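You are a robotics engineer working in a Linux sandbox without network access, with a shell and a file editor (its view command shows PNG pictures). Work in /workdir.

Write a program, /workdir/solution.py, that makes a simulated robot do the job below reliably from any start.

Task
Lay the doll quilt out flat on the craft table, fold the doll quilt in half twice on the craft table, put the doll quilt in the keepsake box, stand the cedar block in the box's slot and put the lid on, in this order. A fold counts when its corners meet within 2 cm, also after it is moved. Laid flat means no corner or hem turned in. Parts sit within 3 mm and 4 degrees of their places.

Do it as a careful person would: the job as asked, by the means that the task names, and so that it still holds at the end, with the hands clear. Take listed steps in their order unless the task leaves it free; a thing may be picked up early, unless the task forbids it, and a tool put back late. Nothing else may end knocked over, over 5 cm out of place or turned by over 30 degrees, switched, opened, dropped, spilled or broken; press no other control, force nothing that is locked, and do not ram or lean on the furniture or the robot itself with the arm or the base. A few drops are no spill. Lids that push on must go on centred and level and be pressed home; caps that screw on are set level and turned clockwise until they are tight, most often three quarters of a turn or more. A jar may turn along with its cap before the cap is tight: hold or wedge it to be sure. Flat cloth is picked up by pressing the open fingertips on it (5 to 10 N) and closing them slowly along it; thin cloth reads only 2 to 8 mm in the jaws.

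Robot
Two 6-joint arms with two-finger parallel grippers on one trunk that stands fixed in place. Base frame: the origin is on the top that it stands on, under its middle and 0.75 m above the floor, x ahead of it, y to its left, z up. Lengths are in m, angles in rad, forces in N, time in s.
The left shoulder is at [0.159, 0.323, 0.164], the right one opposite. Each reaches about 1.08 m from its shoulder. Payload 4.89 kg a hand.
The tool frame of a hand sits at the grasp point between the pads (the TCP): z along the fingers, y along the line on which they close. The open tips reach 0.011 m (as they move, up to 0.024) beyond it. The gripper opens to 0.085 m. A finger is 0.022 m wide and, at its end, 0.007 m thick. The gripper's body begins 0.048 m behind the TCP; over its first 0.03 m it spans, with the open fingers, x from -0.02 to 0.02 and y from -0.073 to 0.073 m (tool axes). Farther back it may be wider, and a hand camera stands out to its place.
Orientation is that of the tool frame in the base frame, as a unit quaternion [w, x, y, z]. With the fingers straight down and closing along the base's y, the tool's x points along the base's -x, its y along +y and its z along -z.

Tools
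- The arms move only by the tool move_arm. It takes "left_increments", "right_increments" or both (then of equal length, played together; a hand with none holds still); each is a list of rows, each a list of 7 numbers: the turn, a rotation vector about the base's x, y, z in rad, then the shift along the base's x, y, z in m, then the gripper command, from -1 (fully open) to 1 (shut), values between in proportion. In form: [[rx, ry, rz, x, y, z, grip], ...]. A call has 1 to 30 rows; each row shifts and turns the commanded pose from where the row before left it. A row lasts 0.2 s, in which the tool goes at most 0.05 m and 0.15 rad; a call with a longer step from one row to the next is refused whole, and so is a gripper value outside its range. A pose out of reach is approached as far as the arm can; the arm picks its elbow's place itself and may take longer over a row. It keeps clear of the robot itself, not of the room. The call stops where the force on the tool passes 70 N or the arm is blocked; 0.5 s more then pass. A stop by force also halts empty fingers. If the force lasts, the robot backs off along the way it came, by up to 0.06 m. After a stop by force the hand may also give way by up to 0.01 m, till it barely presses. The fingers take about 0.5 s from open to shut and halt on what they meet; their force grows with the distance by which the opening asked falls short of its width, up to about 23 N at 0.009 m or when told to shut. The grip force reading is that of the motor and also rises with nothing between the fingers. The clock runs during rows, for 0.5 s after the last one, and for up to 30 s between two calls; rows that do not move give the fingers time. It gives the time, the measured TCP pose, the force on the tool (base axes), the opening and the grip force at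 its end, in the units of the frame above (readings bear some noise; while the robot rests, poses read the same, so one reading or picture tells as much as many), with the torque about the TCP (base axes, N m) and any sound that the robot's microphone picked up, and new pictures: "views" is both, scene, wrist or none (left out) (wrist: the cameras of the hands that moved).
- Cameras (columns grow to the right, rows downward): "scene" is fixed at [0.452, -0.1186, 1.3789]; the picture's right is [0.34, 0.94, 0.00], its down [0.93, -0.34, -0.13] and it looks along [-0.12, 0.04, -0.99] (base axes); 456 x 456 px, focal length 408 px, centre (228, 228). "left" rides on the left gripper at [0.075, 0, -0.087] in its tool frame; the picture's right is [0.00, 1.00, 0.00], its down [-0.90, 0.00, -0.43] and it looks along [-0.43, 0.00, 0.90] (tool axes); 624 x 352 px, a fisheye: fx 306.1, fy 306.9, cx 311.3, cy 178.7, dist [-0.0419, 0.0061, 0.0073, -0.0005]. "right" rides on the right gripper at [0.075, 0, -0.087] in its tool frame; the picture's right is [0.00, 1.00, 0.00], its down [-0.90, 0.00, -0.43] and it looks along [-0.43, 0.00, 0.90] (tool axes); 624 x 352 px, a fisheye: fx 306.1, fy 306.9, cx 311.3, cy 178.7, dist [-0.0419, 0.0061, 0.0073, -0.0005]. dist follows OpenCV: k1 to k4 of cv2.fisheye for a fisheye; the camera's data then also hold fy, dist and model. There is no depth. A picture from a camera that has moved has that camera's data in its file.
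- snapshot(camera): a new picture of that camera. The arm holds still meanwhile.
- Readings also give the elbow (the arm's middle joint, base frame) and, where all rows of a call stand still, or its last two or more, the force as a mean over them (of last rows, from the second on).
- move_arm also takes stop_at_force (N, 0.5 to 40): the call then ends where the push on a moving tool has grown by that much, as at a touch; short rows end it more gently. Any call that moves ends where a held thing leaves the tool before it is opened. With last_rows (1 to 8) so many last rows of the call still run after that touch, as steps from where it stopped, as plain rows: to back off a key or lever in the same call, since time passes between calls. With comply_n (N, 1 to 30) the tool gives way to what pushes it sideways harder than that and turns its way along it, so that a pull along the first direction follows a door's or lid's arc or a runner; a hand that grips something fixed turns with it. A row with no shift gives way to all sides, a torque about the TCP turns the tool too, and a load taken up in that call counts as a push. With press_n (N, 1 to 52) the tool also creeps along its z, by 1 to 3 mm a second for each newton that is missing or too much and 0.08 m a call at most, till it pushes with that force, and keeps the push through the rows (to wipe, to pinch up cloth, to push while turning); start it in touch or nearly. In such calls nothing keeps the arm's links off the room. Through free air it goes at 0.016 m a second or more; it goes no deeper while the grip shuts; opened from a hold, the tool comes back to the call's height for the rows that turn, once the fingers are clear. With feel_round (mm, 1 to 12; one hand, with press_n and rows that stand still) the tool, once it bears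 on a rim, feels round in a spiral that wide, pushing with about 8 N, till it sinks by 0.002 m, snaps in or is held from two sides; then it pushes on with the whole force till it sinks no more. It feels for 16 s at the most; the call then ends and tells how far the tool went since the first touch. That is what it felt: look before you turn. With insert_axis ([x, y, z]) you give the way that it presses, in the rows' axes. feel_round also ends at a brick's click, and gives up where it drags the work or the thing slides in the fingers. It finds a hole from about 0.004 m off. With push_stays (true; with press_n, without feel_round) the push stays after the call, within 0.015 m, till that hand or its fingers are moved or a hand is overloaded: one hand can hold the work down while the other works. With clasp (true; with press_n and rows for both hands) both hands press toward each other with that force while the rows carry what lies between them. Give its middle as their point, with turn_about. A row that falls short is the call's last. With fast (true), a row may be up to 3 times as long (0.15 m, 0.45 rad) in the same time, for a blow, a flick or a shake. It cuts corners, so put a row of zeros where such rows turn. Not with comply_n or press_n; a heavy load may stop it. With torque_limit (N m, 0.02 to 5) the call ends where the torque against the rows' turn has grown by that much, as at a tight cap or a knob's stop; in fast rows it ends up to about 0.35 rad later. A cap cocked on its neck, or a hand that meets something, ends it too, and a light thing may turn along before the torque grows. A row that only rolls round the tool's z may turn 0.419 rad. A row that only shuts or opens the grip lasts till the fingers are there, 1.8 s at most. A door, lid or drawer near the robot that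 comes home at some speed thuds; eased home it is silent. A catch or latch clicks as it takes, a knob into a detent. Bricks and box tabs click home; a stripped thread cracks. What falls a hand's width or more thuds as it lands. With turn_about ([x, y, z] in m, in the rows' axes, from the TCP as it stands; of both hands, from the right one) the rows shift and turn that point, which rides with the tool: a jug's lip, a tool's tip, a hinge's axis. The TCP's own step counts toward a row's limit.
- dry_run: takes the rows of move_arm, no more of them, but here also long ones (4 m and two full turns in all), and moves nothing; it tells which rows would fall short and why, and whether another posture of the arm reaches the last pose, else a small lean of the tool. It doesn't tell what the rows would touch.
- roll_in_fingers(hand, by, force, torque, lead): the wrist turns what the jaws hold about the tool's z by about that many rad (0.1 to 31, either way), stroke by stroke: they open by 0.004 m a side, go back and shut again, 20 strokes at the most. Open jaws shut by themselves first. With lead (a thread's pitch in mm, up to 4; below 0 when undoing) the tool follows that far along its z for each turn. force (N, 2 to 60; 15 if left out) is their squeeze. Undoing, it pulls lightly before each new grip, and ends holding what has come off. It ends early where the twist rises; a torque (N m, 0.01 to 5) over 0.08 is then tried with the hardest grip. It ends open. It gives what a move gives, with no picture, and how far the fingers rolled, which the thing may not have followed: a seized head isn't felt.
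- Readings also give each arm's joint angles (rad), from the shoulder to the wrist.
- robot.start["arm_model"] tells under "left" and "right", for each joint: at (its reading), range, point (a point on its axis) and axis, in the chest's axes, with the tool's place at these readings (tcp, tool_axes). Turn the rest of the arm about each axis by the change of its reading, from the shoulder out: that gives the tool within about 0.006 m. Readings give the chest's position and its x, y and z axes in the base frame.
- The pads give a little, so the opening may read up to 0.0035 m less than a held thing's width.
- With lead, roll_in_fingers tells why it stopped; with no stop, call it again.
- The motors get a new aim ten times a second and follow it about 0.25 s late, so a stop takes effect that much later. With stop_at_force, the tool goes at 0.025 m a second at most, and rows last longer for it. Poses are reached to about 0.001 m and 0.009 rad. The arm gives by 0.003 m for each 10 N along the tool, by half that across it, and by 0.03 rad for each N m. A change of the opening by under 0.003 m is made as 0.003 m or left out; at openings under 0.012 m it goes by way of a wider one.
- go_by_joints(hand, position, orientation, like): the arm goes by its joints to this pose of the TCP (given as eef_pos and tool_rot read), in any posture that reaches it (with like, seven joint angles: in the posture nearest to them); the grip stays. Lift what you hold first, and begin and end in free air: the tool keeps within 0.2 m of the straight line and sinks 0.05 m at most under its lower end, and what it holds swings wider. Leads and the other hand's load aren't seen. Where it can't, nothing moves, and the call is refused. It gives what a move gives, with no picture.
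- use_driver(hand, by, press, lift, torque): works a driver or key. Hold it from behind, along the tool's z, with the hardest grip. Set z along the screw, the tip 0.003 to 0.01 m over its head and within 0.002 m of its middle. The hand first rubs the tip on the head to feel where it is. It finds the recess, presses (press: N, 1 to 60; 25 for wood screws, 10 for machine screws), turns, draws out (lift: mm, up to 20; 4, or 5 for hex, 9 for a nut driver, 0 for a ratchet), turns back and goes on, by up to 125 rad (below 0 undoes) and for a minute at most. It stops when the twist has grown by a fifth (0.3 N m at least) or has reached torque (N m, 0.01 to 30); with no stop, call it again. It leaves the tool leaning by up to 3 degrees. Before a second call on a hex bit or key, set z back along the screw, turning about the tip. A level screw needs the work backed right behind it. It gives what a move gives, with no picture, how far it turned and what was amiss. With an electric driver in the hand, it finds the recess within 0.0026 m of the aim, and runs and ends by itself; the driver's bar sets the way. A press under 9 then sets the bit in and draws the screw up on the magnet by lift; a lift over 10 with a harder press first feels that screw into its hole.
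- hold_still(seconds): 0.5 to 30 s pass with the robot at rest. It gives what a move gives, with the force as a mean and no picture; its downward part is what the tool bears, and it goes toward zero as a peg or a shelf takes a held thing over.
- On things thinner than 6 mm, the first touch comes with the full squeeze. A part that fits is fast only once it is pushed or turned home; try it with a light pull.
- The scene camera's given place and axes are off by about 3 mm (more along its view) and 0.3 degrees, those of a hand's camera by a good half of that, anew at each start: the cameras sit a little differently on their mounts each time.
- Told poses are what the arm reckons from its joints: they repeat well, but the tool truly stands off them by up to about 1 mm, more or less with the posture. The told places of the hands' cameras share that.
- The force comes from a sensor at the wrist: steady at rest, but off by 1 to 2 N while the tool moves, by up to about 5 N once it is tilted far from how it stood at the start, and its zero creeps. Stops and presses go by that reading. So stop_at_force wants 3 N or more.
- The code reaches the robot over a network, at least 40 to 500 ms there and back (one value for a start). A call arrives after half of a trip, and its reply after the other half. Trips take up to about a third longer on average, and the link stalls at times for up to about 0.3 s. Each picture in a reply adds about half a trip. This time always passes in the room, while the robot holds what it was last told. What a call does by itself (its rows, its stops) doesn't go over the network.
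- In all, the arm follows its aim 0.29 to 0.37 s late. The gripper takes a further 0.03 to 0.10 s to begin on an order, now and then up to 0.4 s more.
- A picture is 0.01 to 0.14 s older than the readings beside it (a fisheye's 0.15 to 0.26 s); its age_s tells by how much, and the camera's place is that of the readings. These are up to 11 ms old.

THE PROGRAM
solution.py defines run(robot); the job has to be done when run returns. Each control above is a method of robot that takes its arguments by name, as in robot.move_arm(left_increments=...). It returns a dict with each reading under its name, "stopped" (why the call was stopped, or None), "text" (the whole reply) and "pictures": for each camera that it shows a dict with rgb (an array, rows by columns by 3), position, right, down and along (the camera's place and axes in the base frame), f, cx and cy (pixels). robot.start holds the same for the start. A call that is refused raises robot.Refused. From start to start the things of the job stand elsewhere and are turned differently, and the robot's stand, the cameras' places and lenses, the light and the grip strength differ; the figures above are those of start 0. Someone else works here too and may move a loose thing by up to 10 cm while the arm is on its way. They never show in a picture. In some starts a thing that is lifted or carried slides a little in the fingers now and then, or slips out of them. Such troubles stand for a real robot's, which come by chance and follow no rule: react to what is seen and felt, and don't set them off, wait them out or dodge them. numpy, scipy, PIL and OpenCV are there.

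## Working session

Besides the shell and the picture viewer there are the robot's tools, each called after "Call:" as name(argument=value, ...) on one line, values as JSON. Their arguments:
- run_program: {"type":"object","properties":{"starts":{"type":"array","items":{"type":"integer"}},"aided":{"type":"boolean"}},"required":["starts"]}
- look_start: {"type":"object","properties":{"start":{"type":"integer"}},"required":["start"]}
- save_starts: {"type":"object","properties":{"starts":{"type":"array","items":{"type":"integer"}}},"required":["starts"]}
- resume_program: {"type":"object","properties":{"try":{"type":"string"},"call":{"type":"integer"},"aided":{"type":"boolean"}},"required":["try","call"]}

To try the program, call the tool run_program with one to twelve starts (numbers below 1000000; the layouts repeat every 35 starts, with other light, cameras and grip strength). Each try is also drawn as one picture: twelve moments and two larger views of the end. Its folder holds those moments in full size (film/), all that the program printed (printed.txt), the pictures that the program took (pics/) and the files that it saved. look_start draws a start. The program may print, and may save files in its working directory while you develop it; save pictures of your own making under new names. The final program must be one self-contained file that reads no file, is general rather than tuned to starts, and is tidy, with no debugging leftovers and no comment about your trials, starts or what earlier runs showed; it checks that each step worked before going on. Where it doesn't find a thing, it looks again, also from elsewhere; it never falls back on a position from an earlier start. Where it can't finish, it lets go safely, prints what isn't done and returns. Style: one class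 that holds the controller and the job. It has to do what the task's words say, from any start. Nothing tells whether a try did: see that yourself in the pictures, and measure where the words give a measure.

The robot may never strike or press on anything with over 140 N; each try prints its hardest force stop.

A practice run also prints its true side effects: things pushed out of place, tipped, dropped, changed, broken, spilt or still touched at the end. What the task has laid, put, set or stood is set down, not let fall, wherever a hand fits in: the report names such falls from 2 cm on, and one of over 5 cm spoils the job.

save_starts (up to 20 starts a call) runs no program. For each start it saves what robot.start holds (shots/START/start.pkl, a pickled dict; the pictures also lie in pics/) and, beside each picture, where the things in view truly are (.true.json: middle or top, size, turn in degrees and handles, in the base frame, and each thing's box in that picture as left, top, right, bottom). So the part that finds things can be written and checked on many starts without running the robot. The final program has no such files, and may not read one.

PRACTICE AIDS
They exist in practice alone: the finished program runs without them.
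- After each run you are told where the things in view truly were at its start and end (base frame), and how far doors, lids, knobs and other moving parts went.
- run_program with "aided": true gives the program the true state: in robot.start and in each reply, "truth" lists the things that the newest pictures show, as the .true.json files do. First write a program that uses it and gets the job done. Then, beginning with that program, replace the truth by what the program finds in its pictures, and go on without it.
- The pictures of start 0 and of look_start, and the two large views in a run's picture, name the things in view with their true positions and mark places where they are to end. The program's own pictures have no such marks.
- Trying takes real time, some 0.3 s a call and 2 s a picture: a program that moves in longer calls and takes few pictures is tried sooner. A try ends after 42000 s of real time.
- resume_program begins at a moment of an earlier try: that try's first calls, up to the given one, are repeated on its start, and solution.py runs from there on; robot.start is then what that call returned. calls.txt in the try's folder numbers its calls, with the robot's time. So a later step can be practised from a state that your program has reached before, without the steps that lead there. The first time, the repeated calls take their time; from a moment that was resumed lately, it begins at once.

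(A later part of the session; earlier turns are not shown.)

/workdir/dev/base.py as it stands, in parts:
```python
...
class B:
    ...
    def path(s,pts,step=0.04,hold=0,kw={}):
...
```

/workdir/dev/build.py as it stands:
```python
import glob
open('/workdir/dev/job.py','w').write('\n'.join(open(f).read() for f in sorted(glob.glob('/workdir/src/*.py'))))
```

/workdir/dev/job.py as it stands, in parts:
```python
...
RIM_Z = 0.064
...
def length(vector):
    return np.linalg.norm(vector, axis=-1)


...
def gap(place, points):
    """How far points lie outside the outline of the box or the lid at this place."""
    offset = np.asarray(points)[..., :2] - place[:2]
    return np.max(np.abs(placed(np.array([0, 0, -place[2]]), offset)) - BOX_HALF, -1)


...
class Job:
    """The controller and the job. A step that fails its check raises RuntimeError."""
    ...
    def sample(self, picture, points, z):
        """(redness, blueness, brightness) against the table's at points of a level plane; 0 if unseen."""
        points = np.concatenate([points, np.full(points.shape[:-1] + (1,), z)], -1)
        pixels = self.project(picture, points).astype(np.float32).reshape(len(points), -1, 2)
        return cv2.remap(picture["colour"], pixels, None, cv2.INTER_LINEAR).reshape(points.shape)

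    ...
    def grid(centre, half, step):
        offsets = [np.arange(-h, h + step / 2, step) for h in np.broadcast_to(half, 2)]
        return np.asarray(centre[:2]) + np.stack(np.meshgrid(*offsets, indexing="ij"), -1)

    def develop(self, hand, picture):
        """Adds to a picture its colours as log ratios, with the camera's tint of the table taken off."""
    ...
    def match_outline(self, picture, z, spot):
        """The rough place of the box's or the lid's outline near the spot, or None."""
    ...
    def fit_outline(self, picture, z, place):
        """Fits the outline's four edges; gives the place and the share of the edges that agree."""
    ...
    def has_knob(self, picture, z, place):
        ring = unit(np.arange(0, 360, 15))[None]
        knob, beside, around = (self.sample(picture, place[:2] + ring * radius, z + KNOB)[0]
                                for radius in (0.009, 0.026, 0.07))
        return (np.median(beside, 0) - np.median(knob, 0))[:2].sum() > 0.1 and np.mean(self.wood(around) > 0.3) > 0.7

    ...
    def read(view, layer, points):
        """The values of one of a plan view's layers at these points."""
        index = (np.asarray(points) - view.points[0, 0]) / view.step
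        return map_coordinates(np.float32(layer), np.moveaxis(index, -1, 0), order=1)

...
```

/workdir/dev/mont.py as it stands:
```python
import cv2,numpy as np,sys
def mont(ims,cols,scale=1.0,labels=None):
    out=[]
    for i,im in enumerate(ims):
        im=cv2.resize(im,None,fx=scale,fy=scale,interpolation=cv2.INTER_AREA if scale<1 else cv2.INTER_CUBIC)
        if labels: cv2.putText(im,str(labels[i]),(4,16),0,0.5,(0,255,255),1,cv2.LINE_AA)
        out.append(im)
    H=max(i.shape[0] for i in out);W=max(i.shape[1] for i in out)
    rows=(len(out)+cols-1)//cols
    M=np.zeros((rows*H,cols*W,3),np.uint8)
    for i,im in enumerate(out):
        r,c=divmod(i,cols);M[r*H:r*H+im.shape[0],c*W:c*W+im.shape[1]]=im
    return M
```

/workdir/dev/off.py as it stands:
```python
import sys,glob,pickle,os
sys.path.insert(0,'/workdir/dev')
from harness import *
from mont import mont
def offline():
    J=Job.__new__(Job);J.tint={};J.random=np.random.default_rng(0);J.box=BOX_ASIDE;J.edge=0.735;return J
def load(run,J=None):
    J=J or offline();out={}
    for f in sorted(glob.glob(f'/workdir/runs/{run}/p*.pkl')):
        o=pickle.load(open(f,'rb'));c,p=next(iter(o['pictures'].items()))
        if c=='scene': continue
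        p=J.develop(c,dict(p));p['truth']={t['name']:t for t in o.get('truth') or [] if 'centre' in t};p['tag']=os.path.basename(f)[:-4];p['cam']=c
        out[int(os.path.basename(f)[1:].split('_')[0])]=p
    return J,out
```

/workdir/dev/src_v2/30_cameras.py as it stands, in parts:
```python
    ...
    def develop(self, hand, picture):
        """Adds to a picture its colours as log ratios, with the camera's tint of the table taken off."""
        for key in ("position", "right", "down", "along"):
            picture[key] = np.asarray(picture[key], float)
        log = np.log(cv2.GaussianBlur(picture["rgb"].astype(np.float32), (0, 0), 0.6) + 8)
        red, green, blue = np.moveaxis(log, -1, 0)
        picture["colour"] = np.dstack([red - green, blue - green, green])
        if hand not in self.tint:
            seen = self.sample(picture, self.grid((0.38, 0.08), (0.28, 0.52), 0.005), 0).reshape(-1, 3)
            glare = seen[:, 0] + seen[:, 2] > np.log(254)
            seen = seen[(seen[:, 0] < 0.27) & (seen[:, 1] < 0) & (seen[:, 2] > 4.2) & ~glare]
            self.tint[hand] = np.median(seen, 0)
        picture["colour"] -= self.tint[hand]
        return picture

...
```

View /workdir/viz/a.png

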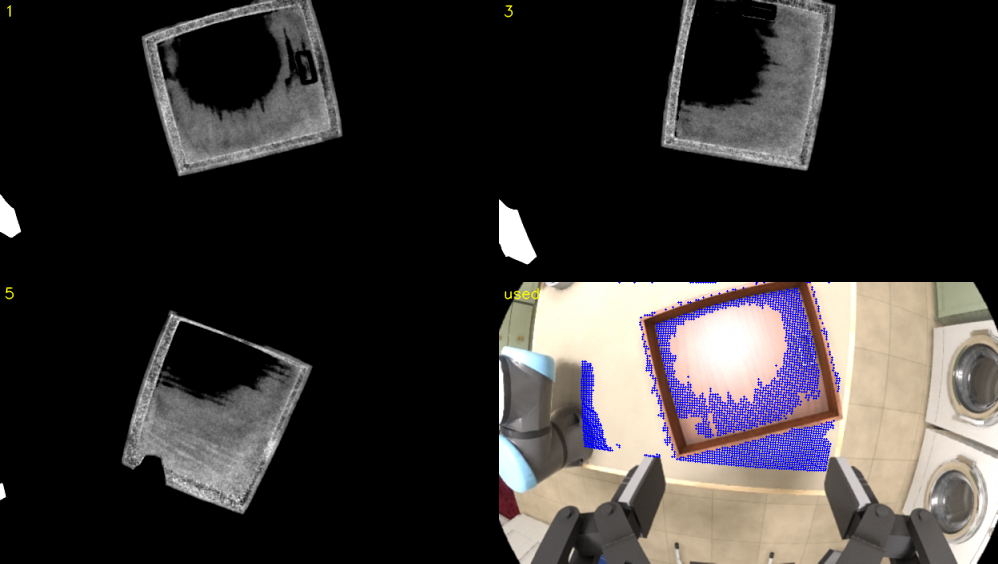

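```bash
cd /workdir/dev && cat > t_tintdata.py <<'E'
from off import *
import re,json
out={};g=Job.grid((0.38, 0.08), (0.28, 0.52), 0.005)
for d in sorted(glob.glob('/workdir/runs/*_start*'),key=lambda d:-int(os.path.basename(d).split('_')[0])):
    s=int(d.split('start')[-1])
    if s in out or not os.path.exists(d+'/p01_.pkl') or len(glob.glob(d+'/p*.pkl'))<8: continue
    J=offline();J.tint={'left':np.zeros(3),'right':np.zeros(3)};rec={}
    for f in sorted(glob.glob(d+'/p0*.pkl'))+sorted(glob.glob(d+'/p1?_*.pkl'))[:3]:
        o=pickle.load(open(f,'rb'));c,p=next(iter(o['pictures'].items()))
        if c=='scene': continue
        p=J.develop(c,dict(p));T={t['name']:t for t in o.get('truth') or [] if 'centre' in t}
        m=np.ones(g.shape[:2],bool)
        for n in('keepsake box','keepsake box lid'):
            if n in T: m&=gap(np.array([*T[n]['centre'][:2],T[n]['yaw']]),g)>(0.05 if n=='keepsake box' else 0.02)
        if 'doll quilt' in T: m&=length(g-T['doll quilt']['centre'][:2])>0.28
        rec.setdefault(c,[]).append((J.sample(p,g,0),m,f))
    out[s]=rec
pickle.dump(out,open('tintdata.pkl','wb'));print(len(out),sorted(out))
E
python t_tintdata.py
cat > t_tint.py <<'E'
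from off import *
D=pickle.load(open('tintdata.pkl','rb'))
def good(seen): return (seen[...,0]<0.27)&(seen[...,1]<0)&(seen[...,2]>4.2)&~(seen[...,0]+seen[...,2]>np.log(254))
def old(s): return np.median(s,0)
def mode(s):
    r=np.sort(s[:,0]);n=np.searchsorted(r,r+0.015)-np.searchsorted(r,r-0.015)
    return np.median(s[np.abs(s[:,0]-r[n.argmax()])<0.035],0)
def low(s): return np.median(s[s[:,0]<np.quantile(s[:,0],0.15)+0.05],0)
rows=[]
for k,rec in sorted(D.items()):
    for h,L in rec.items():
        ref=np.median(np.vstack([s[good(s)&m] for s,m,_ in L]),0)
        for i,(s,m,f) in enumerate(L[:3]):
            if 'survey' in f or 'close' in f: continue
            x=s[good(s)];rows.append((k,h,i,(good(s)&m).sum()/good(s).sum(),(good(s)&m).sum(),ref,[e(x)-ref for e in(old,mode,low)]))
E=np.array([r[-1] for r in rows]);print(len(rows));print('std',E.std(0));print('max',np.abs(E).max(0))
R=np.array([r[-2] for r in rows]);print(R.min(0),R.mean(0),R.max(0))
for r in rows:
    if np.abs(np.array(r[-1])[:,:2]).max()>0.015 or r[3]<0.45: print(r[:3],round(r[3],2),r[4],r[5],*r[6])
E
python t_tint.py
```

```text
101 [0, 1, 2, 3, 4, 5, 6, 7, 8, 9, 10, 13, 14, 16, 19, 21, 23, 25, 26, 28, 29, 31, 33, 40, 45, 46, 47, 48, 49, 50, 51, 52, 53, 54, 55, 56, 57, 58, 59, 60, 61, 62, 63, 64, 65, 67, 68, 69, 70, 71, 72, 73, 74, 75, 76, 77, 78, 79, 80, 81, 82, 83, 84, 85, 86, 87, 88, 89, 90, 91, 92, 93, 94, 95, 96, 97, 98, 99, 100, 102, 103, 104, 105, 106, 107, 108, 109, 110, 111, 124, 125, 126, 127, 128, 129, 130, 131, 132, 133, 134, 135]
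508
std [[0.007 0.004 0.06 ]
 [0.003 0.003 0.061]
 [0.018 0.015 0.067]]
max [[0.099 0.025 0.243]
 [0.015 0.017 0.307]
 [0.243 0.164 0.391]]
[-0.018 -0.26   4.963] [ 0.104 -0.185  5.205] [ 0.214 -0.087  5.423]
(0, 'right', 1) 0.45 3103 [ 0.087 -0.165  5.32 ] [0.003 0.004 0.011] [-0.     0.001  0.047] [-0.     0.002  0.047]
(1, 'right', 0) 0.4 2733 [ 0.053 -0.157  5.156] [0.004 0.007 0.025] [-0.     0.005  0.09 ] [-0.     0.005  0.089]
(1, 'right', 1) 0.39 2514 [ 0.053 -0.157  5.156] [ 0.009  0.007 -0.039] [0.    0.002 0.021] [0.    0.003 0.021]
(1, 'left', 0) 0.38 2338 [ 0.09  -0.201  5.142] [-0.001  0.007  0.186] [-0.002  0.006  0.221] [-0.002  0.007  0.21 ]
(2, 'left', 1) 0.51 2365 [ 0.08  -0.161  5.353] [ 0.017  0.002 -0.102] [ 0.014 -0.002 -0.085] [ 0.014 -0.002 -0.088]
(3, 'left', 0) 0.05 184 [ 0.144 -0.218  5.262] [ 0.003 -0.005 -0.169] [ 0.003 -0.006 -0.145] [ 0.003 -0.005 -0.149]
(3, 'left', 1) 0.05 184 [ 0.144 -0.218  5.262] [ 0.003 -0.006 -0.152] [ 0.002 -0.006 -0.123] [ 0.002 -0.006 -0.128]
(3, 'left', 2) 0.04 147 [ 0.144 -0.218  5.262] [ 0.003 -0.005 -0.149] [ 0.003 -0.005 -0.134] [ 0.003 -0.005 -0.138]
(4, 'left', 0) 0.52 2600 [ 0.132 -0.211  5.19 ] [ 0.    -0.001 -0.022] [ 0.002 -0.012 -0.037] [-0.174  0.106  0.179]
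(4, 'left', 1) 0.54 2889 [ 0.132 -0.211  5.19 ] [-0.001  0.005  0.039] [-0.     0.001  0.033] [-0.168  0.108  0.158]
(4, 'left', 2) 0.42 3282 [ 0.132 -0.211  5.19 ] [-0.005  0.018  0.127] [-0.004  0.017  0.139] [-0.005  0.018  0.132]
(5, 'right', 0) 0.4 2921 [ 0.048 -0.145  5.233] [ 0.002  0.004 -0.028] [ 0.     0.003 -0.009] [ 0.     0.003 -0.009]
(5, 'right', 1) 0.4 2955 [ 0.048 -0.145  5.233] [0.003 0.005 0.029] [-0.     0.002  0.052] [-0.     0.002  0.052]
(5, 'right', 2) 0.43 2951 [ 0.048 -0.145  5.233] [ 0.003  0.005 -0.046] [-0.     0.002 -0.024] [ 0.     0.002 -0.024]
(6, 'left', 1) 0.73 3331 [ 0.104 -0.217  5.044] [-0.003  0.018 -0.007] [-0.004  0.011  0.003] [-0.006  0.014 -0.   ]
(7, 'left', 0) 0.56 1125 [ 0.119 -0.225  5.312] [ 0.012  0.006 -0.102] [ 0.015 -0.003 -0.098] [-0.042  0.093 -0.104]
(8, 'right', 1) 0.29 3242 [ 0.093 -0.129  5.251] [ 0.001  0.004 -0.006] [-0.001  0.001  0.018] [-0.002  0.002  0.02 ]
(8, 'left', 0) 0.38 2416 [ 0.077 -0.157  5.261] [-0.008  0.009  0.007] [-0.01   0.007  0.039] [-0.011  0.008  0.031]
(8, 'left', 1) 0.36 1756 [ 0.077 -0.157  5.261] [ 0.008  0.003 -0.004] [ 0.004 -0.     0.016] [0.004 0.    0.011]
(9, 'left', 1) 0.29 3764 [ 0.064 -0.142  5.285] [-0.005  0.004  0.114] [-0.008  0.003  0.131] [-0.008  0.004  0.128]
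(10, 'right', 1) 0.37 3969 [ 0.127 -0.195  5.183] [ 0.002  0.001 -0.083] [ 0.001 -0.001 -0.066] [ 0.001 -0.001 -0.066]
(10, 'left', 0) 0.43 2622 [ 0.132 -0.217  5.027] [-0.003  0.011  0.124] [-0.004  0.01   0.138] [-0.004  0.01   0.129]
(10, 'left', 1) 0.25 2573 [ 0.132 -0.217  5.027] [-0.001  0.008  0.103] [-0.001  0.006  0.108] [-0.002  0.007  0.108]
(13, 'right', 0) 0.43 2622 [ 0.126 -0.197  5.22 ] [ 0.003  0.005 -0.015] [-0.001  0.003  0.007] [-0.     0.003  0.005]
(13, 'right', 1) 0.44 2602 [ 0.126 -0.197  5.22 ] [0.004 0.005 0.013] [0.    0.003 0.031] [0.    0.003 0.031]
(13, 'left', 0) 0.4 2485 [ 0.11  -0.171  5.259] [-0.005  0.005  0.033] [-0.006  0.003  0.057] [-0.008  0.004  0.049]
(14, 'left', 0) 0.43 2479 [ 0.138 -0.178  5.042] [-0.001  0.011  0.06 ] [-0.002  0.009  0.086] [-0.002  0.01   0.075]
(14, 'right', 1) 0.41 3042 [ 0.087 -0.151  5.198] [ 0.004  0.005 -0.002] [-0.     0.001  0.045] [-0.     0.001  0.043]
(14, 'right', 2) 0.28 2834 [ 0.087 -0.151  5.198] [ 0.003  0.002 -0.033] [ 0.     0.    -0.017] [ 0.     0.001 -0.017]
(19, 'right', 0) 0.43 3038 [ 0.063 -0.182  5.134] [0.003 0.01  0.024] [-0.     0.005  0.049] [-0.     0.006  0.049]
(19, 'right', 1) 0.43 3028 [ 0.063 -0.182  5.134] [ 0.003  0.008 -0.012] [-0.     0.004  0.009] [-0.     0.004  0.009]
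(19, 'right', 2) 0.44 2880 [ 0.063 -0.182  5.134] [0.002 0.01  0.019] [-0.001  0.006  0.045] [-0.001  0.006  0.044]
(21, 'right', 0) 0.43 2725 [ 0.116 -0.157  5.161] [ 0.004  0.003 -0.144] [ 0.001 -0.    -0.128] [ 0.001  0.    -0.127]
(21, 'left', 1) 0.31 3391 [-0.015 -0.105  5.15 ] [0.005 0.003 0.049] [0.002 0.002 0.113] [0.002 0.003 0.116]
(21, 'left', 2) 0.39 2429 [-0.015 -0.105  5.15 ] [ 0.005  0.006 -0.029] [-0.001  0.004  0.021] [-0.001  0.004  0.024]
(23, 'right', 0) 0.38 2819 [ 0.039 -0.114  5.299] [0.005 0.004 0.066] [-0.003  0.002  0.11 ] [-0.002  0.002  0.11 ]
(23, 'right', 1) 0.36 2862 [ 0.039 -0.114  5.299] [ 0.006  0.004 -0.038] [-0.002  0.002  0.002] [-0.001  0.002  0.002]
(23, 'right', 2) 0.4 2789 [ 0.039 -0.114  5.299] [ 0.007  0.005 -0.037] [-0.001  0.002  0.007] [-0.001  0.002  0.006]
(25, 'right', 0) 0.37 2749 [ 0.06  -0.18   5.204] [0.009 0.005 0.006] [0.001 0.001 0.05 ] [0.001 0.001 0.051]
(25, 'right', 1) 0.4 2755 [ 0.06  -0.18   5.204] [ 0.004  0.005 -0.08 ] [ 0.     0.001 -0.048] [ 0.     0.002 -0.048]
(25, 'right', 2) 0.42 2850 [ 0.06  -0.18   5.204] [ 0.004  0.005 -0.016] [-0.     0.002  0.014] [0.    0.002 0.014]
(25, 'left', 1) 0.57 1958 [ 0.097 -0.195  5.196] [-0.     0.025 -0.039] [-0.002  0.005  0.001] [-0.012  0.027  0.051]
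(26, 'right', 1) 0.36 3136 [ 0.128 -0.205  5.251] [ 0.003 -0.     0.043] [ 0.001 -0.003  0.065] [ 0.001 -0.002  0.061]
(28, 'left', 0) 0.75 1178 [ 0.129 -0.212  5.215] [0.001 0.018 0.038] [ 0.006  0.004 -0.141] [-0.117  0.122  0.061]
(28, 'left', 1) 0.68 1551 [ 0.129 -0.212  5.215] [0.001 0.014 0.036] [0.001 0.009 0.123] [-0.005  0.016  0.133]
(29, 'left', 1) 0.22 1852 [ 0.094 -0.156  5.141] [0.003 0.003 0.048] [0.002 0.    0.053] [0.001 0.001 0.057]
(31, 'right', 0) 0.39 2584 [ 0.108 -0.182  5.153] [0.002 0.005 0.042] [-0.002  0.002  0.057] [-0.002  0.002  0.057]
(33, 'right', 1) 0.3 3236 [ 0.129 -0.224  5.285] [-0.001  0.003 -0.004] [-0.002  0.002  0.011] [-0.002  0.002  0.01 ]
(33, 'left', 1) 0.35 1749 [ 0.122 -0.222  5.256] [-0.002  0.011  0.062] [-0.003  0.004  0.124] [-0.004  0.007  0.117]
(40, 'left', 2) 0.4 3207 [ 0.125 -0.186  5.266] [-0.001  0.004  0.046] [-0.002  0.002  0.053] [-0.003  0.003  0.053]
(45, 'right', 1) 0.37 4044 [ 0.095 -0.172  5.323] [0.002 0.003 0.004] [-0.003  0.001  0.04 ] [-0.003  0.001  0.036]
(45, 'right', 2) 0.44 3919 [ 0.095 -0.172  5.323] [ 0.005  0.006 -0.005] [-0.003  0.004  0.037] [-0.003  0.003  0.035]
(45, 'left', 0) 0.44 2685 [ 0.125 -0.185  5.261] [-0.006  0.01   0.035] [-0.009  0.009  0.05 ] [-0.011  0.009  0.046]
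(45, 'left', 1) 0.27 2137 [ 0.125 -0.185  5.261] [-0.005  0.006  0.082] [-0.007  0.004  0.116] [-0.008  0.005  0.107]
(45, 'left', 2) 0.25 2013 [ 0.125 -0.185  5.261] [-0.005  0.006  0.041] [-0.006  0.004  0.07 ] [-0.009  0.005  0.07 ]
(46, 'right', 0) 0.42 2885 [ 0.096 -0.191  5.271] [0.001 0.004 0.026] [-0.     0.003  0.051] [-0.     0.003  0.051]
(46, 'right', 1) 0.34 1533 [ 0.096 -0.191  5.271] [ 0.011  0.008 -0.089] [ 0.001  0.001 -0.063] [ 0.002  0.001 -0.063]
(48, 'right', 0) 0.39 2589 [ 0.082 -0.19   5.119] [ 0.004  0.006 -0.023] [ 0.     0.002 -0.001] [ 0.     0.003 -0.001]
(48, 'right', 1) 0.4 2565 [ 0.082 -0.19   5.119] [ 0.005  0.006 -0.024] [ 0.     0.002 -0.   ] [0.    0.002 0.   ]
(48, 'left', 0) 0.38 2475 [ 0.075 -0.178  5.159] [-0.001  0.006  0.102] [-0.002  0.005  0.128] [-0.002  0.006  0.12 ]
(49, 'right', 1) 0.45 3085 [ 0.079 -0.178  5.304] [ 0.003  0.003 -0.053] [ 0.     0.001 -0.03 ] [ 0.001  0.001 -0.03 ]
(49, 'left', 0) 0.43 2524 [ 0.12  -0.193  5.126] [-0.001  0.007  0.024] [-0.002  0.005  0.054] [-0.003  0.006  0.043]
(50, 'right', 1) 0.24 2973 [ 0.067 -0.17   5.23 ] [ 0.002  0.001 -0.067] [ 0.001 -0.002 -0.036] [ 0.    -0.001 -0.035]
(50, 'left', 1) 0.42 2324 [ 0.012 -0.149  5.247] [ 0.012  0.001 -0.007] [0.001 0.    0.071] [0.001 0.001 0.066]
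(53, 'right', 0) 0.43 2954 [ 0.089 -0.218  5.167] [ 0.005  0.003 -0.094] [ 0.001  0.    -0.07 ] [ 0.001  0.    -0.07 ]
(53, 'right', 1) 0.43 3018 [ 0.089 -0.218  5.167] [0.004 0.004 0.014] [0.001 0.001 0.039] [0.001 0.002 0.039]
(53, 'left', 0) 0.37 2231 [ 0.1   -0.241  5.06 ] [-0.001  0.006 -0.005] [-0.001  0.004  0.012] [-0.002  0.005  0.006]
(54, 'right', 1) 0.44 3032 [ 0.091 -0.172  5.188] [ 0.003  0.005 -0.042] [ 0.     0.002 -0.027] [ 0.     0.002 -0.027]
(55, 'left', 0) 0.41 2415 [ 0.138 -0.199  5.022] [-0.001  0.007  0.067] [-0.001  0.005  0.078] [-0.002  0.006  0.071]
(55, 'left', 1) 0.37 2917 [ 0.138 -0.199  5.022] [0.001 0.001 0.009] [ 0.001 -0.001  0.012] [ 0.001 -0.001  0.012]
(56, 'right', 0) 0.45 2808 [ 0.124 -0.2    5.203] [ 0.005  0.006 -0.001] [0.    0.002 0.02 ] [0.001 0.002 0.02 ]
(56, 'right', 1) 0.44 2815 [ 0.124 -0.2    5.203] [ 0.005  0.006 -0.018] [0.001 0.001 0.003] [0.001 0.002 0.003]
(56, 'right', 2) 0.44 2811 [ 0.124 -0.2    5.203] [ 0.006  0.006 -0.033] [ 0.001  0.001 -0.011] [ 0.001  0.001 -0.011]
(56, 'left', 1) 0.38 3285 [ 0.119 -0.203  5.172] [0.002 0.009 0.035] [0.001 0.007 0.046] [0.    0.008 0.045]
(56, 'left', 2) 0.38 2687 [ 0.119 -0.203  5.172] [0.004 0.008 0.042] [0.002 0.004 0.053] [0.002 0.005 0.051]
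(57, 'right', 0) 0.42 2961 [ 0.106 -0.177  5.263] [ 0.003  0.004 -0.04 ] [-0.     0.002 -0.012] [-0.     0.002 -0.012]
(57, 'right', 1) 0.4 2959 [ 0.106 -0.177  5.263] [0.004 0.004 0.033] [-0.     0.002  0.054] [-0.     0.002  0.053]
(57, 'right', 2) 0.4 2470 [ 0.106 -0.177  5.263] [0.001 0.006 0.043] [-0.003  0.003  0.059] [-0.003  0.003  0.058]
(58, 'right', 0) 0.42 2762 [ 0.09  -0.158  5.111] [0.002 0.007 0.001] [-0.001  0.004  0.019] [-0.     0.004  0.019]
(58, 'right', 1) 0.4 2824 [ 0.09  -0.158  5.111] [0.002 0.007 0.03 ] [-0.     0.004  0.048] [-0.     0.004  0.048]
(58, 'right', 2) 0.43 2709 [ 0.09  -0.158  5.111] [0.003 0.009 0.081] [-0.001  0.004  0.105] [-0.001  0.005  0.105]
(58, 'left', 1) 0.42 1964 [ 0.084 -0.154  4.999] [-0.001  0.017 -0.088] [-0.004  0.012 -0.08 ] [-0.004  0.012 -0.081]
(59, 'left', 2) 0.2 180 [ 0.103 -0.161  5.211] [-0.002  0.012  0.044] [0.001 0.009 0.048] [-0.243  0.071 -0.013]
(60, 'right', 0) 0.43 2743 [ 0.121 -0.207  5.204] [ 0.005  0.005 -0.02 ] [0.001 0.001 0.004] [0.001 0.001 0.005]
(60, 'right', 1) 0.42 2748 [ 0.121 -0.207  5.204] [ 0.005  0.005 -0.002] [0.001 0.001 0.016] [0.001 0.002 0.016]
(60, 'right', 2) 0.42 2767 [ 0.121 -0.207  5.204] [0.004 0.005 0.03 ] [0.001 0.002 0.049] [0.001 0.002 0.049]
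(60, 'left', 1) 0.2 1567 [ 0.102 -0.192  5.107] [0.001 0.008 0.037] [0.    0.003 0.041] [-0.001  0.005  0.047]
(60, 'left', 2) 0.35 4203 [ 0.102 -0.192  5.107] [0.    0.007 0.111] [-0.     0.005  0.122] [-0.001  0.006  0.121]
(61, 'right', 1) 0.39 2224 [ 0.106 -0.185  5.335] [ 0.009  0.001 -0.035] [ 0.006 -0.005  0.035] [ 0.005 -0.003  0.03 ]
(62, 'right', 0) 0.43 2841 [ 0.07  -0.14   5.306] [ 0.006  0.006 -0.003] [-0.001  0.003  0.041] [-0.001  0.003  0.039]
(62, 'right', 1) 0.4 2333 [ 0.07  -0.14   5.306] [ 0.013  0.006 -0.066] [ 0.004  0.002 -0.026] [ 0.004  0.002 -0.027]
(62, 'left', 0) 0.37 2415 [ 0.065 -0.122  5.361] [ 0.009  0.    -0.007] [ 0.004 -0.002  0.037] [ 0.003 -0.001  0.025]
(62, 'left', 1) 0.26 1093 [ 0.065 -0.122  5.361] [ 0.016  0.005 -0.142] [ 0.013 -0.001 -0.025] [ 0.007  0.007 -0.062]
(63, 'right', 0) 0.45 3075 [ 0.135 -0.26   5.13 ] [ 0.002  0.009 -0.024] [-0.     0.004 -0.004] [-0.     0.004 -0.004]
(63, 'right', 1) 0.45 3158 [ 0.135 -0.26   5.13 ] [ 0.003  0.007 -0.002] [0.001 0.003 0.011] [0.001 0.003 0.011]
(63, 'right', 2) 0.44 3173 [ 0.135 -0.26   5.13 ] [0.002 0.008 0.028] [0.    0.004 0.042] [0.    0.004 0.042]
(63, 'left', 0) 0.43 2599 [ 0.108 -0.233  5.041] [0.    0.013 0.002] [-0.     0.011  0.03 ] [-0.001  0.012  0.016]
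(64, 'right', 1) 0.44 3210 [ 0.091 -0.206  5.383] [ 0.008  0.004 -0.062] [ 0.003  0.    -0.04 ] [ 0.003  0.001 -0.04 ]
(64, 'left', 1) 0.19 1643 [ 0.085 -0.178  5.255] [0.001 0.002 0.058] [-0.001 -0.     0.074] [-0.002  0.001  0.075]
(64, 'left', 2) 0.42 2188 [ 0.085 -0.178  5.255] [-0.007  0.01   0.103] [-0.009  0.006  0.169] [-0.01   0.008  0.164]
(65, 'right', 0) 0.44 2939 [ 0.089 -0.13   5.305] [0.004 0.004 0.022] [-0.     0.001  0.066] [0.    0.001 0.066]
(65, 'right', 1) 0.42 2931 [ 0.089 -0.13   5.305] [ 0.005  0.005 -0.031] [0.001 0.002 0.001] [0.001 0.002 0.001]
(65, 'left', 1) 0.21 1825 [ 0.074 -0.132  5.203] [0.002 0.005 0.038] [0.001 0.002 0.049] [0.    0.003 0.052]
(68, 'right', 1) 0.3 3160 [ 0.128 -0.223  5.216] [ 0.001  0.002 -0.005] [0.    0.001 0.007] [0.    0.001 0.006]
(68, 'left', 1) 0.32 1451 [ 0.128 -0.237  5.044] [-0.002  0.023  0.003] [-0.004  0.015  0.019] [-0.005  0.018  0.013]
(69, 'left', 0) 0.43 2659 [ 0.075 -0.172  5.306] [-0.001  0.005  0.047] [-0.001  0.004  0.092] [-0.002  0.004  0.075]
(69, 'left', 1) 0.3 1632 [ 0.075 -0.172  5.306] [0.002 0.005 0.026] [0.001 0.002 0.093] [-0.001  0.004  0.083]
(71, 'left', 0) 0.4 2348 [ 0.143 -0.193  5.16 ] [-0.004  0.014  0.151] [-0.004  0.013  0.165] [-0.004  0.014  0.16 ]
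(72, 'left', 0) 0.38 2685 [-0.018 -0.087  5.249] [0.001 0.003 0.06 ] [-0.002  0.004  0.095] [-0.002  0.004  0.093]
(72, 'left', 1) 0.4 2236 [-0.018 -0.087  5.249] [ 0.018 -0.    -0.172] [-0.    -0.    -0.067] [ 0.    -0.    -0.068]
(73, 'right', 1) 0.29 3240 [ 0.11  -0.2    5.087] [0.001 0.007 0.016] [-0.001  0.004  0.046] [-0.002  0.005  0.046]
(73, 'left', 1) 0.33 4359 [ 0.1   -0.176  5.234] [0.    0.003 0.089] [0.    0.002 0.095] [-0.     0.003  0.094]
(74, 'left', 0) 0.34 4059 [ 0.079 -0.192  5.112] [-0.001  0.004  0.05 ] [ 0.002 -0.001  0.025] [-0.082  0.084  0.391]
(74, 'left', 1) 0.35 4208 [ 0.079 -0.192  5.112] [-0.001  0.004 -0.006] [ 0.002 -0.001 -0.031] [-0.082  0.083  0.335]
(74, 'left', 2) 0.36 4364 [ 0.079 -0.192  5.112] [-0.001  0.003  0.05 ] [ 0.002 -0.002  0.015] [-0.081  0.082  0.39 ]
(74, 'right', 0) 0.39 1728 [ 0.094 -0.183  5.117] [0.002 0.001 0.037] [0.002 0.001 0.058] [0.001 0.002 0.046]
(75, 'left', 2) 0.39 3140 [ 0.123 -0.182  5.157] [0.    0.005 0.023] [-0.     0.004  0.027] [-0.001  0.004  0.027]
(78, 'right', 1) 0.28 3273 [ 0.075 -0.175  5.353] [ 0.001  0.004 -0.035] [-0.001  0.001 -0.023] [-0.002  0.002 -0.021]
(78, 'left', 0) 0.37 2409 [ 0.05  -0.152  5.228] [-0.003  0.008  0.101] [-0.006  0.006  0.158] [-0.008  0.007  0.147]
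(78, 'left', 1) 0.33 1765 [ 0.05  -0.152  5.228] [0.009 0.002 0.034] [ 0.004 -0.001  0.067] [0.003 0.    0.061]
(79, 'right', 0) 0.42 2887 [ 0.083 -0.172  5.17 ] [0.002 0.009 0.092] [-0.001  0.005  0.107] [-0.001  0.006  0.108]
(79, 'right', 1) 0.44 2750 [ 0.083 -0.172  5.17 ] [ 0.005  0.009 -0.022] [-0.001  0.003 -0.003] [-0.001  0.004 -0.003]
(79, 'left', 1) 0.38 2978 [ 0.085 -0.168  5.311] [0.001 0.002 0.07 ] [0.001 0.001 0.104] [0.    0.001 0.098]
(80, 'right', 1) 0.45 3922 [ 0.214 -0.26   5.137] [ 0.002 -0.    -0.   ] [ 0.001 -0.001  0.002] [ 0.001 -0.    -0.   ]
(80, 'left', 0) 0.43 2691 [ 0.103 -0.206  5.12 ] [-0.002  0.009  0.023] [-0.003  0.007  0.047] [-0.003  0.008  0.036]
(80, 'left', 1) 0.25 2615 [ 0.103 -0.206  5.12 ] [0.    0.007 0.106] [-0.001  0.005  0.112] [-0.001  0.006  0.111]
(81, 'right', 0) 0.45 2817 [ 0.142 -0.225  5.174] [ 0.001  0.004 -0.013] [0.    0.002 0.001] [ 0.     0.002 -0.   ]
(81, 'right', 1) 0.39 1511 [ 0.142 -0.225  5.174] [0.006 0.008 0.025] [0.001 0.002 0.037] [0.002 0.002 0.038]
(82, 'right', 0) 0.24 850 [ 0.148 -0.213  5.181] [-0.001  0.004  0.01 ] [-0.001  0.003  0.025] [-0.002  0.005  0.017]
(83, 'right', 0) 0.42 2630 [ 0.119 -0.199  5.192] [0.002 0.006 0.019] [-0.     0.003  0.033] [-0.     0.003  0.033]
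(83, 'right', 1) 0.43 2596 [ 0.119 -0.199  5.192] [0.003 0.006 0.007] [-0.     0.003  0.02 ] [0.    0.003 0.02 ]
(83, 'left', 0) 0.39 2397 [ 0.132 -0.185  5.055] [-0.002  0.005  0.08 ] [-0.002  0.004  0.097] [-0.003  0.005  0.088]
(84, 'right', 0) 0.44 1971 [ 0.084 -0.192  5.407] [ 0.012  0.004 -0.058] [ 0.003 -0.     0.011] [ 0.003 -0.     0.01 ]
(84, 'right', 1) 0.22 378 [ 0.084 -0.192  5.407] [ 0.099  0.014 -0.196] [ 0.012 -0.008 -0.141] [ 0.013 -0.007 -0.153]
(85, 'right', 1) 0.25 2767 [ 0.111 -0.162  5.27 ] [ 0.003  0.001 -0.072] [ 0.001 -0.002 -0.05 ] [ 0.001 -0.001 -0.048]
(88, 'right', 0) 0.45 2994 [ 0.115 -0.173  5.181] [ 0.004  0.006 -0.039] [ 0.001  0.002 -0.015] [ 0.001  0.002 -0.015]
(88, 'left', 0) 0.39 2321 [ 0.123 -0.181  5.047] [-0.002  0.008  0.115] [-0.002  0.006  0.147] [-0.002  0.007  0.126]
(89, 'right', 0) 0.45 3065 [ 0.092 -0.169  5.238] [0.004 0.006 0.036] [-0.003  0.003  0.058] [-0.003  0.003  0.057]
(89, 'right', 1) 0.44 3078 [ 0.092 -0.169  5.238] [ 0.004  0.005 -0.001] [-0.002  0.002  0.019] [-0.002  0.002  0.019]
(90, 'right', 0) 0.44 3016 [ 0.119 -0.216  5.02 ] [0.003 0.009 0.068] [-0.001  0.004  0.081] [-0.001  0.005  0.082]
(90, 'left', 0) 0.41 2447 [ 0.12  -0.203  5.252] [-0.001  0.005  0.019] [-0.001  0.004  0.04 ] [-0.002  0.005  0.028]
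(90, 'left', 1) 0.37 2907 [ 0.12  -0.203  5.252] [0.001 0.001 0.062] [ 0.001 -0.     0.07 ] [ 0.001 -0.     0.069]
(91, 'right', 0) 0.41 2668 [ 0.102 -0.183  4.975] [ 0.006  0.005 -0.043] [ 0.001  0.001 -0.021] [ 0.001  0.001 -0.021]
(91, 'right', 1) 0.41 2682 [ 0.102 -0.183  4.975] [ 0.006  0.004 -0.091] [ 0.001 -0.    -0.07 ] [ 0.001 -0.    -0.07 ]
(91, 'right', 2) 0.44 2757 [ 0.102 -0.183  4.975] [ 0.004  0.006 -0.014] [0.    0.002 0.006] [0.    0.002 0.006]
(91, 'left', 1) 0.37 3409 [ 0.115 -0.184  5.179] [0.002 0.005 0.021] [0.002 0.003 0.045] [0.002 0.003 0.04 ]
(92, 'right', 0) 0.4 848 [ 0.104 -0.158  5.362] [ 0.024  0.008 -0.128] [ 0.013 -0.008 -0.115] [ 0.013 -0.007 -0.118]
(92, 'right', 1) 0.41 2960 [ 0.104 -0.158  5.362] [ 0.005  0.005 -0.021] [-0.003  0.002  0.007] [-0.002  0.002  0.006]
(92, 'right', 2) 0.42 2480 [ 0.104 -0.158  5.362] [-0.     0.008  0.006] [-0.006  0.004  0.027] [-0.006  0.004  0.026]
(93, 'right', 0) 0.42 2829 [ 0.079 -0.162  5.283] [0.002 0.006 0.014] [0.    0.004 0.031] [0.    0.004 0.031]
(93, 'right', 1) 0.39 2862 [ 0.079 -0.162  5.283] [0.003 0.006 0.014] [-0.     0.003  0.031] [0.    0.003 0.031]
(93, 'right', 2) 0.43 2763 [ 0.079 -0.162  5.283] [ 0.004  0.007 -0.08 ] [-0.     0.003 -0.061] [ 0.     0.003 -0.061]
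(93, 'left', 1) 0.46 2486 [ 0.069 -0.161  5.104] [-0.002  0.017  0.156] [-0.004  0.011  0.181] [-0.005  0.013  0.176]
(94, 'right', 1) 0.19 1156 [ 0.138 -0.217  5.331] [0.001 0.004 0.   ] [-0.001  0.001  0.027] [-0.001  0.002  0.023]
(96, 'right', 1) 0.35 3109 [ 0.119 -0.193  5.337] [ 0.004 -0.001 -0.008] [ 0.    -0.003  0.014] [-0.001 -0.002  0.012]
(96, 'right', 2) 0.58 3148 [ 0.119 -0.193  5.337] [ 0.015  0.001 -0.05 ] [ 0.006 -0.001  0.028] [ 0.006 -0.001  0.024]
(97, 'right', 1) 0.45 2309 [ 0.122 -0.193  5.202] [0.003 0.004 0.001] [0.001 0.001 0.026] [0.001 0.002 0.026]
(97, 'left', 0) 0.38 2351 [ 0.108 -0.23   5.266] [-0.001  0.006  0.004] [-0.001  0.004  0.035] [-0.002  0.005  0.022]
(97, 'left', 1) 0.25 3160 [ 0.108 -0.23   5.266] [-0.002  0.004  0.092] [-0.003  0.004  0.104] [-0.003  0.004  0.101]
(98, 'left', 0) 0.08 393 [ 0.113 -0.18   5.182] [ 0.003 -0.004 -0.087] [ 0.002 -0.004 -0.065] [ 0.002 -0.004 -0.07 ]
(98, 'left', 1) 0.08 355 [ 0.113 -0.18   5.182] [ 0.002 -0.003 -0.07 ] [ 0.002 -0.003 -0.053] [ 0.002 -0.003 -0.059]
(98, 'left', 2) 0.16 734 [ 0.113 -0.18   5.182] [ 0.001  0.001 -0.001] [0.    0.001 0.005] [0.    0.001 0.002]
(98, 'right', 0) 0.65 627 [ 0.105 -0.196  5.336] [-0.015  0.015 -0.007] [-0.013  0.014 -0.007] [-0.109  0.164  0.112]
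(99, 'left', 1) 0.21 1717 [ 0.087 -0.178  5.16 ] [0.003 0.002 0.088] [0.001 0.    0.102] [0.001 0.001 0.101]
(99, 'left', 2) 0.39 2080 [ 0.087 -0.178  5.16 ] [-0.001  0.009  0.067] [-0.002  0.005  0.09 ] [-0.003  0.007  0.087]
(100, 'left', 1) 0.25 1854 [ 0.115 -0.182  5.158] [0.001 0.003 0.157] [0.    0.002 0.177] [0.    0.002 0.174]
(103, 'right', 1) 0.28 3179 [ 0.098 -0.177  5.185] [ 0.002  0.004 -0.008] [0.    0.001 0.005] [0.    0.002 0.006]
(103, 'left', 1) 0.31 1681 [ 0.064 -0.166  5.106] [-0.001  0.013  0.076] [-0.002  0.008  0.119] [-0.003  0.01   0.113]
(104, 'left', 0) 0.42 2590 [ 0.122 -0.198  5.298] [ 0.003  0.005 -0.052] [ 0.002  0.004 -0.022] [ 0.001  0.004 -0.037]
(104, 'left', 1) 0.34 4331 [ 0.122 -0.198  5.298] [-0.006  0.004  0.051] [-0.007  0.003  0.058] [-0.008  0.004  0.056]
(105, 'left', 1) 0.44 2214 [ 0.065 -0.128  5.221] [-0.001  0.008  0.091] [-0.003  0.004  0.12 ] [-0.003  0.005  0.116]
(106, 'left', 0) 0.36 2265 [ 0.069 -0.168  5.145] [-0.     0.006 -0.013] [-0.001  0.004  0.   ] [-0.001  0.005 -0.004]
(108, 'right', 1) 0.33 3096 [ 0.166 -0.227  5.136] [-0.     0.004  0.073] [-0.001  0.003  0.081] [-0.001  0.003  0.08 ]
(108, 'left', 1) 0.32 4138 [ 0.14  -0.209  5.233] [0.001 0.002 0.049] [0.    0.001 0.054] [0.    0.002 0.053]
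(109, 'left', 0) 0.39 2383 [ 0.087 -0.163  5.139] [-0.003  0.005  0.008] [-0.004  0.003  0.035] [-0.005  0.004  0.024]
(109, 'left', 1) 0.42 1764 [ 0.087 -0.163  5.139] [ 0.009  0.005 -0.091] [ 0.003 -0.001 -0.071] [ 0.003  0.    -0.074]
(110, 'right', 0) 0.44 2838 [ 0.086 -0.212  5.056] [0.001 0.012 0.03 ] [-0.001  0.01   0.057] [-0.001  0.01   0.057]
(110, 'right', 1) 0.44 2858 [ 0.086 -0.212  5.056] [0.002 0.012 0.005] [-0.     0.007  0.038] [-0.     0.008  0.038]
(110, 'left', 0) 0.58 3741 [ 0.08  -0.2    5.137] [-0.002  0.017  0.045] [-0.003  0.013  0.067] [-0.004  0.014  0.061]
(110, 'left', 1) 0.48 2415 [ 0.08  -0.2    5.137] [-0.004  0.024  0.068] [-0.005  0.017  0.082] [-0.005  0.02   0.078]
(124, 'right', 0) 0.44 2261 [ 0.08  -0.207  5.423] [ 0.006  0.004 -0.085] [-0.001  0.001 -0.007] [-0.     0.001 -0.009]
(124, 'right', 1) 0.42 1919 [ 0.08  -0.207  5.423] [ 0.014  0.004 -0.1  ] [ 0.001  0.    -0.003] [ 0.002  0.    -0.004]
(124, 'right', 2) 0.44 1779 [ 0.08  -0.207  5.423] [ 0.016  0.009 -0.099] [ 0.     0.001 -0.001] [ 0.001  0.001 -0.002]
(125, 'right', 1) 0.44 3256 [ 0.105 -0.218  5.283] [0.003 0.005 0.007] [-0.     0.002  0.024] [-0.     0.003  0.024]
(125, 'left', 0) 0.39 2510 [ 0.068 -0.192  5.204] [-0.007  0.01   0.114] [-0.009  0.008  0.156] [-0.011  0.009  0.14 ]
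(125, 'left', 1) 0.34 2914 [ 0.068 -0.192  5.204] [-0.002  0.006  0.086] [-0.003  0.004  0.093] [-0.003  0.005  0.093]
(126, 'right', 0) 0.43 2834 [ 0.098 -0.208  5.338] [ 0.008  0.005 -0.006] [-0.     0.002  0.025] [0.    0.002 0.023]
(126, 'right', 1) 0.44 2703 [ 0.098 -0.208  5.338] [0.008 0.005 0.019] [-0.     0.001  0.056] [0.    0.001 0.055]
(126, 'left', 0) 0.93 1081 [ 0.135 -0.244  5.17 ] [-0.     0.013 -0.243] [ 0.002  0.    -0.307] [-0.021  0.043 -0.295]
(126, 'left', 2) 0.5 1834 [ 0.135 -0.244  5.17 ] [0.001 0.017 0.072] [0.001 0.013 0.095] [-0.     0.017  0.086]
(127, 'right', 0) 0.42 2961 [ 0.083 -0.192  5.275] [0.002 0.005 0.007] [-0.     0.003  0.035] [-0.     0.003  0.035]
(127, 'right', 1) 0.38 2949 [ 0.083 -0.192  5.275] [ 0.003  0.005 -0.008] [0.    0.002 0.021] [0.    0.002 0.02 ]
(127, 'right', 2) 0.4 2458 [ 0.083 -0.192  5.275] [0.001 0.006 0.026] [-0.001  0.004  0.056] [-0.001  0.004  0.055]
(128, 'right', 0) 0.43 2801 [ 0.108 -0.184  5.2  ] [ 0.002  0.005 -0.015] [-0.     0.003  0.006] [-0.     0.003  0.005]
(128, 'right', 1) 0.42 2850 [ 0.108 -0.184  5.2  ] [0.002 0.005 0.053] [-0.     0.003  0.073] [-0.     0.003  0.073]
(128, 'right', 2) 0.45 2703 [ 0.108 -0.184  5.2  ] [ 0.002  0.006 -0.019] [-0.     0.003  0.008] [-0.     0.003  0.008]
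(128, 'left', 1) 0.48 2423 [ 0.093 -0.187  5.07 ] [-0.002  0.015  0.123] [-0.003  0.009  0.146] [-0.004  0.01   0.14 ]
(129, 'right', 1) 0.19 1048 [ 0.131 -0.194  5.303] [0.003 0.003 0.022] [ 0.001 -0.001  0.061] [0.001 0.001 0.057]
(130, 'right', 0) 0.38 2759 [ 0.075 -0.175  5.273] [ 0.01   0.006 -0.079] [ 0.001  0.001 -0.029] [ 0.001  0.001 -0.028]
(130, 'right', 1) 0.37 2390 [ 0.075 -0.175  5.273] [0.012 0.006 0.012] [ 0.001 -0.     0.088] [ 0.001 -0.     0.088]
(130, 'left', 2) 0.49 2188 [ 0.156 -0.229  5.153] [-0.003  0.02   0.087] [-0.003  0.015  0.103] [-0.004  0.017  0.094]
(131, 'right', 1) 0.33 3112 [ 0.106 -0.185  5.176] [0.003 0.001 0.   ] [ 0.001 -0.003  0.023] [ 0.001 -0.002  0.02 ]
(132, 'right', 0) 0.44 2783 [ 0.095 -0.176  5.156] [0.002 0.004 0.017] [0.    0.002 0.029] [0.    0.002 0.029]
(132, 'right', 1) 0.42 2334 [ 0.095 -0.176  5.156] [0.004 0.005 0.065] [0.001 0.002 0.081] [0.001 0.002 0.081]
(132, 'left', 0) 0.38 2387 [ 0.094 -0.168  5.262] [ 0.002  0.003 -0.038] [ 0.001  0.001 -0.01 ] [ 0.001  0.002 -0.02 ]
(132, 'left', 1) 0.25 3414 [ 0.094 -0.168  5.262] [0.001 0.001 0.008] [ 0.    -0.     0.015] [-0.     0.     0.015]
(133, 'right', 0) 0.43 3115 [ 0.101 -0.16   5.205] [0.004 0.006 0.023] [0.    0.002 0.043] [0.    0.002 0.043]
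(133, 'right', 1) 0.41 3175 [ 0.101 -0.16   5.205] [0.005 0.005 0.021] [0.001 0.001 0.043] [0.001 0.001 0.042]
(133, 'right', 2) 0.43 2613 [ 0.101 -0.16   5.205] [ 0.002  0.007 -0.052] [-0.001  0.004 -0.035] [-0.001  0.004 -0.034]
(133, 'left', 0) 0.44 2680 [ 0.1   -0.163  5.201] [-0.     0.003 -0.023] [-0.001  0.002 -0.001] [-0.001  0.003 -0.01 ]
(134, 'left', 2) 0.6 1506 [ 0.123 -0.188  5.164] [-0.001  0.025  0.036] [-0.001  0.004  0.125] [-0.05   0.111 -0.252]
(135, 'right', 0) 0.27 743 [ 0.077 -0.12   5.405] [ 0.094  0.01  -0.208] [ 0.009 -0.007 -0.17 ] [ 0.009 -0.007 -0.168]
(135, 'right', 1) 0.36 1467 [ 0.077 -0.12   5.405] [ 0.031  0.004 -0.16 ] [ 0.004 -0.001 -0.014] [ 0.004 -0.001 -0.018]
```

```bash
cd /workdir && python - <<'E'
f='src/30_cameras.py';s=open(f).read()
s=s.replace("""            self.tint[hand] = np.median(seen, 0)
""","""            commonest = max(seen[:, 0], key=lambda redness: np.sum(np.abs(seen[:, 0] - redness) < 0.015))
            self.tint[hand] = np.median(seen[np.abs(seen[:, 0] - commonest) < 0.035], 0)
""")
open(f,'w').write(s)
E
python dev/build.py; cd dev; python - <<'E'
from off import *
t=time.time();J,P=load('129_start135');print(J.tint,time.time()-t)
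for n in (1,3,5):
    p=P[n];T=p['truth']['keepsake box'];g=J.match_outline(p,RIM_Z,np.array(T['centre'][:2]));f,s=J.fit_outline(p,RIM_Z,g);print(f,s,T['centre'],T['yaw'],J.has_knob(p,RIM_Z,f))
E
cd ..; grep -v -E '^  (edge|pinched|dragged)' runs/129_start126/log.txt | grep -n -E 'FOLD|FAILED|hang1|raised|shut|apex|down|off|corner|stopped|!' | grep -v '^[0-9]*:laid' | cut -c1-260; ls runs/129_start126/p*.pkl | xargs -n1 basename | sort -t p -k2 -n | sed 's/.pkl//' | awk 'NR>=17&&NR<=33 || NR>=80 && NR<=104' | tr '\n' ' '
```

```text
{'right': array([ 0.087, -0.128,  5.236], dtype=float32)} 0.19366073608398438
[  0.465  -0.238 108.962] 0.875 [0.468, -0.24, 0.032] -71.0 False
[  0.52   -0.284 166.876] 0.7125 [0.524, -0.286, 0.032] -13.0 False
[  0.52   -0.284 166.985] 0.8375 [0.524, -0.286, 0.032] -13.0 False
9:    hang1 17 tips [271, 225, 246] [610, 225, 246] w 0.0024 0.0024 f [ 2.1 -1.   0.3] [-1.2 -0.9  0.4] corners [624, 230, 77] [624, 238, 80] [252, 223, 80] [258, 224, 77]
10:FOLD half 19 315.5 true 6 excess [15.  2.] bare 11 whole 0.91 tip 13 corners [[624, 107, 1], [244, 100, 1], [249, 104, 1], [621, 109, 4]]
11:  far corner [0.614 0.111] [0.586 0.119] 90.07541696328228
12:    raised 21 tips [614, 111, 104] [580, -26, 85] w 0.0703 0.0019 f [ 0.5 -0.2  0.5] [0.5 0.5 0. ] corners [625, 103, 1] [622, 103, 4] [246, 97, 1] [251, 101, 1]
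13:    shut 23 tips [548, 115, 16] [580, -27, 85] w 0.0031 0.0019 f [-1.  -1.4  1.3] [0.7 0.7 0.1] corners [584, 123, 48] [582, 123, 48] [252, 96, 2] [256, 100, 1]
14:    apex 24 tips [354, 105, 66] [354, -43, 68] w 0.0024 0.0024 f [ 1.1 -0.7  0.1] [1.2 1.1 0.5] corners [349, 111, 115] [348, 111, 112] [251, 96, 1] [256, 100, 1]
15:  corner [0.251 0.131]
16:    down 27 tips [284, 124, 16] [284, -23, 18] w 0.0024 0.0024 f [ 1.9 -0.2 -0.3] [0.9 1.  0.4] corners [264, 131, 61] [264, 130, 58] [241, 93, 1] [245, 97, 1]
17:    off 29 tips [252, 125, 135] [284, -54, 136] w 0.0403 0.0403 f [ 1.7  0.5 -1.1] [0.8 1.  0.1] corners [248, 139, 2] [244, 136, 1] [241, 93, 2] [245, 97, 1]
18:FOLD quarter 32 407.6 true 47 excess [ 3. 29.] bare 6 whole 0.93 tip 11 corners [[0, 0, 1], [1, -39, 1], [4, 3, 2], [-3, -43, 2]]
19:FAILED 32 407.6 the quilt's corners do not meet
44:    hang1 79 tips [270, 225, 246] [609, 224, 246] w 0.0024 0.0024 f [1.9 0.2 0.5] [-1.5 -0.4 -0.6] corners [250, 220, 76] [622, 240, 80] [626, 214, 78] [259, 208, 78]
45:FOLD half 81 1247.5 true 8 excess [12.  1.] bare 10 whole 0.92 tip 7 corners [[255, 109, 1], [622, 111, 3], [628, 106, 4], [252, 114, 7]]
46:  far corner [0.615 0.104] [0.587 0.114] 89.7159181205821
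47:    raised 83 tips [615, 104, 104] [582, -19, 85] w 0.0703 0.0019 f [ 0.6 -0.2  0.8] [ 0.2  0.7 -1. ] corners [258, 99, 7] [628, 88, 4] [635, 113, 4] [262, 96, 1]
48:    shut 85 tips [549, 110, 16] [582, -19, 85] w 0.0019 0.0019 f [-0.5 -1.3  1.8] [ 0.1  0.5 -0.8] corners [258, 99, 7] [563, 96, 30] [542, 134, 9] [262, 96, 1]
49:    apex 86 tips [358, 102, 66] [357, -33, 68] w 0.0019 0.0017 f [ 1.5 -0.3  0.8] [ 0.5  1.2 -0.6] corners [258, 99, 7] [385, 77, 10] [359, 126, 59] [262, 96, 1]
50:  corner [0.29  0.101]
51:    down 89 tips [321, 95, 16] [322, -41, 18] w 0.0019 0.0017 f [2.2 0.3 0.1] [0.3 0.9 0.2] corners [258, 99, 8] [382, 82, 4] [325, 119, 9] [261, 96, 1]
52:    off 91 tips [291, 94, 134] [321, -71, 136] w 0.0401 0.0396 f [ 1.8  0.1 -0.5] [-0.2  0.9 -0.6] corners [258, 99, 8] [382, 82, 4] [303, 112, 4] [261, 96, 1]
53:FOLD quarter 94 1344.0 true 125 excess [15.  9.] bare 14 whole 0.00 tip 7 corners [[0, 0, 1], [121, -14, 4], [42, 16, 4], [-3, 3, 8]]
54:FAILED 94 1344.0 the quilt's corners do not meet
60:   stopped 100 survey stopped in row 24 (right hand): the force on the tool passed its limit at 115 N (the readings are from after the stop); 
61:   stopped 100 survey stopped in row 5 (right hand): the held thing left the tool; the commanded pose is now the measured one
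66:   stopped 114 close stopped in row 3 (right hand): the held thing left the tool; the commanded pose is now the measured one
67:   stopped 114 close stopped in row 3 (right hand): the held thing left the tool; the commanded pose is now the measured one
p17_hang1 p18_half p19_half p20_half p21_raised p22_shut p23_shut p24_apex p25_half p26_down p27_down p28_off p29_off p30_box p31_quarter p32_quarter p33_survey p80_half p81_half p82_half p83_raised p84_shut p85_shut p86_apex p87_half p88_down p89_down p90_off p91_off p92_box p93_quarter p94_quarter p95_survey p96_survey p97_survey p98_close p99_close p100_survey p101_survey p102_survey p103_close p104_close 
```

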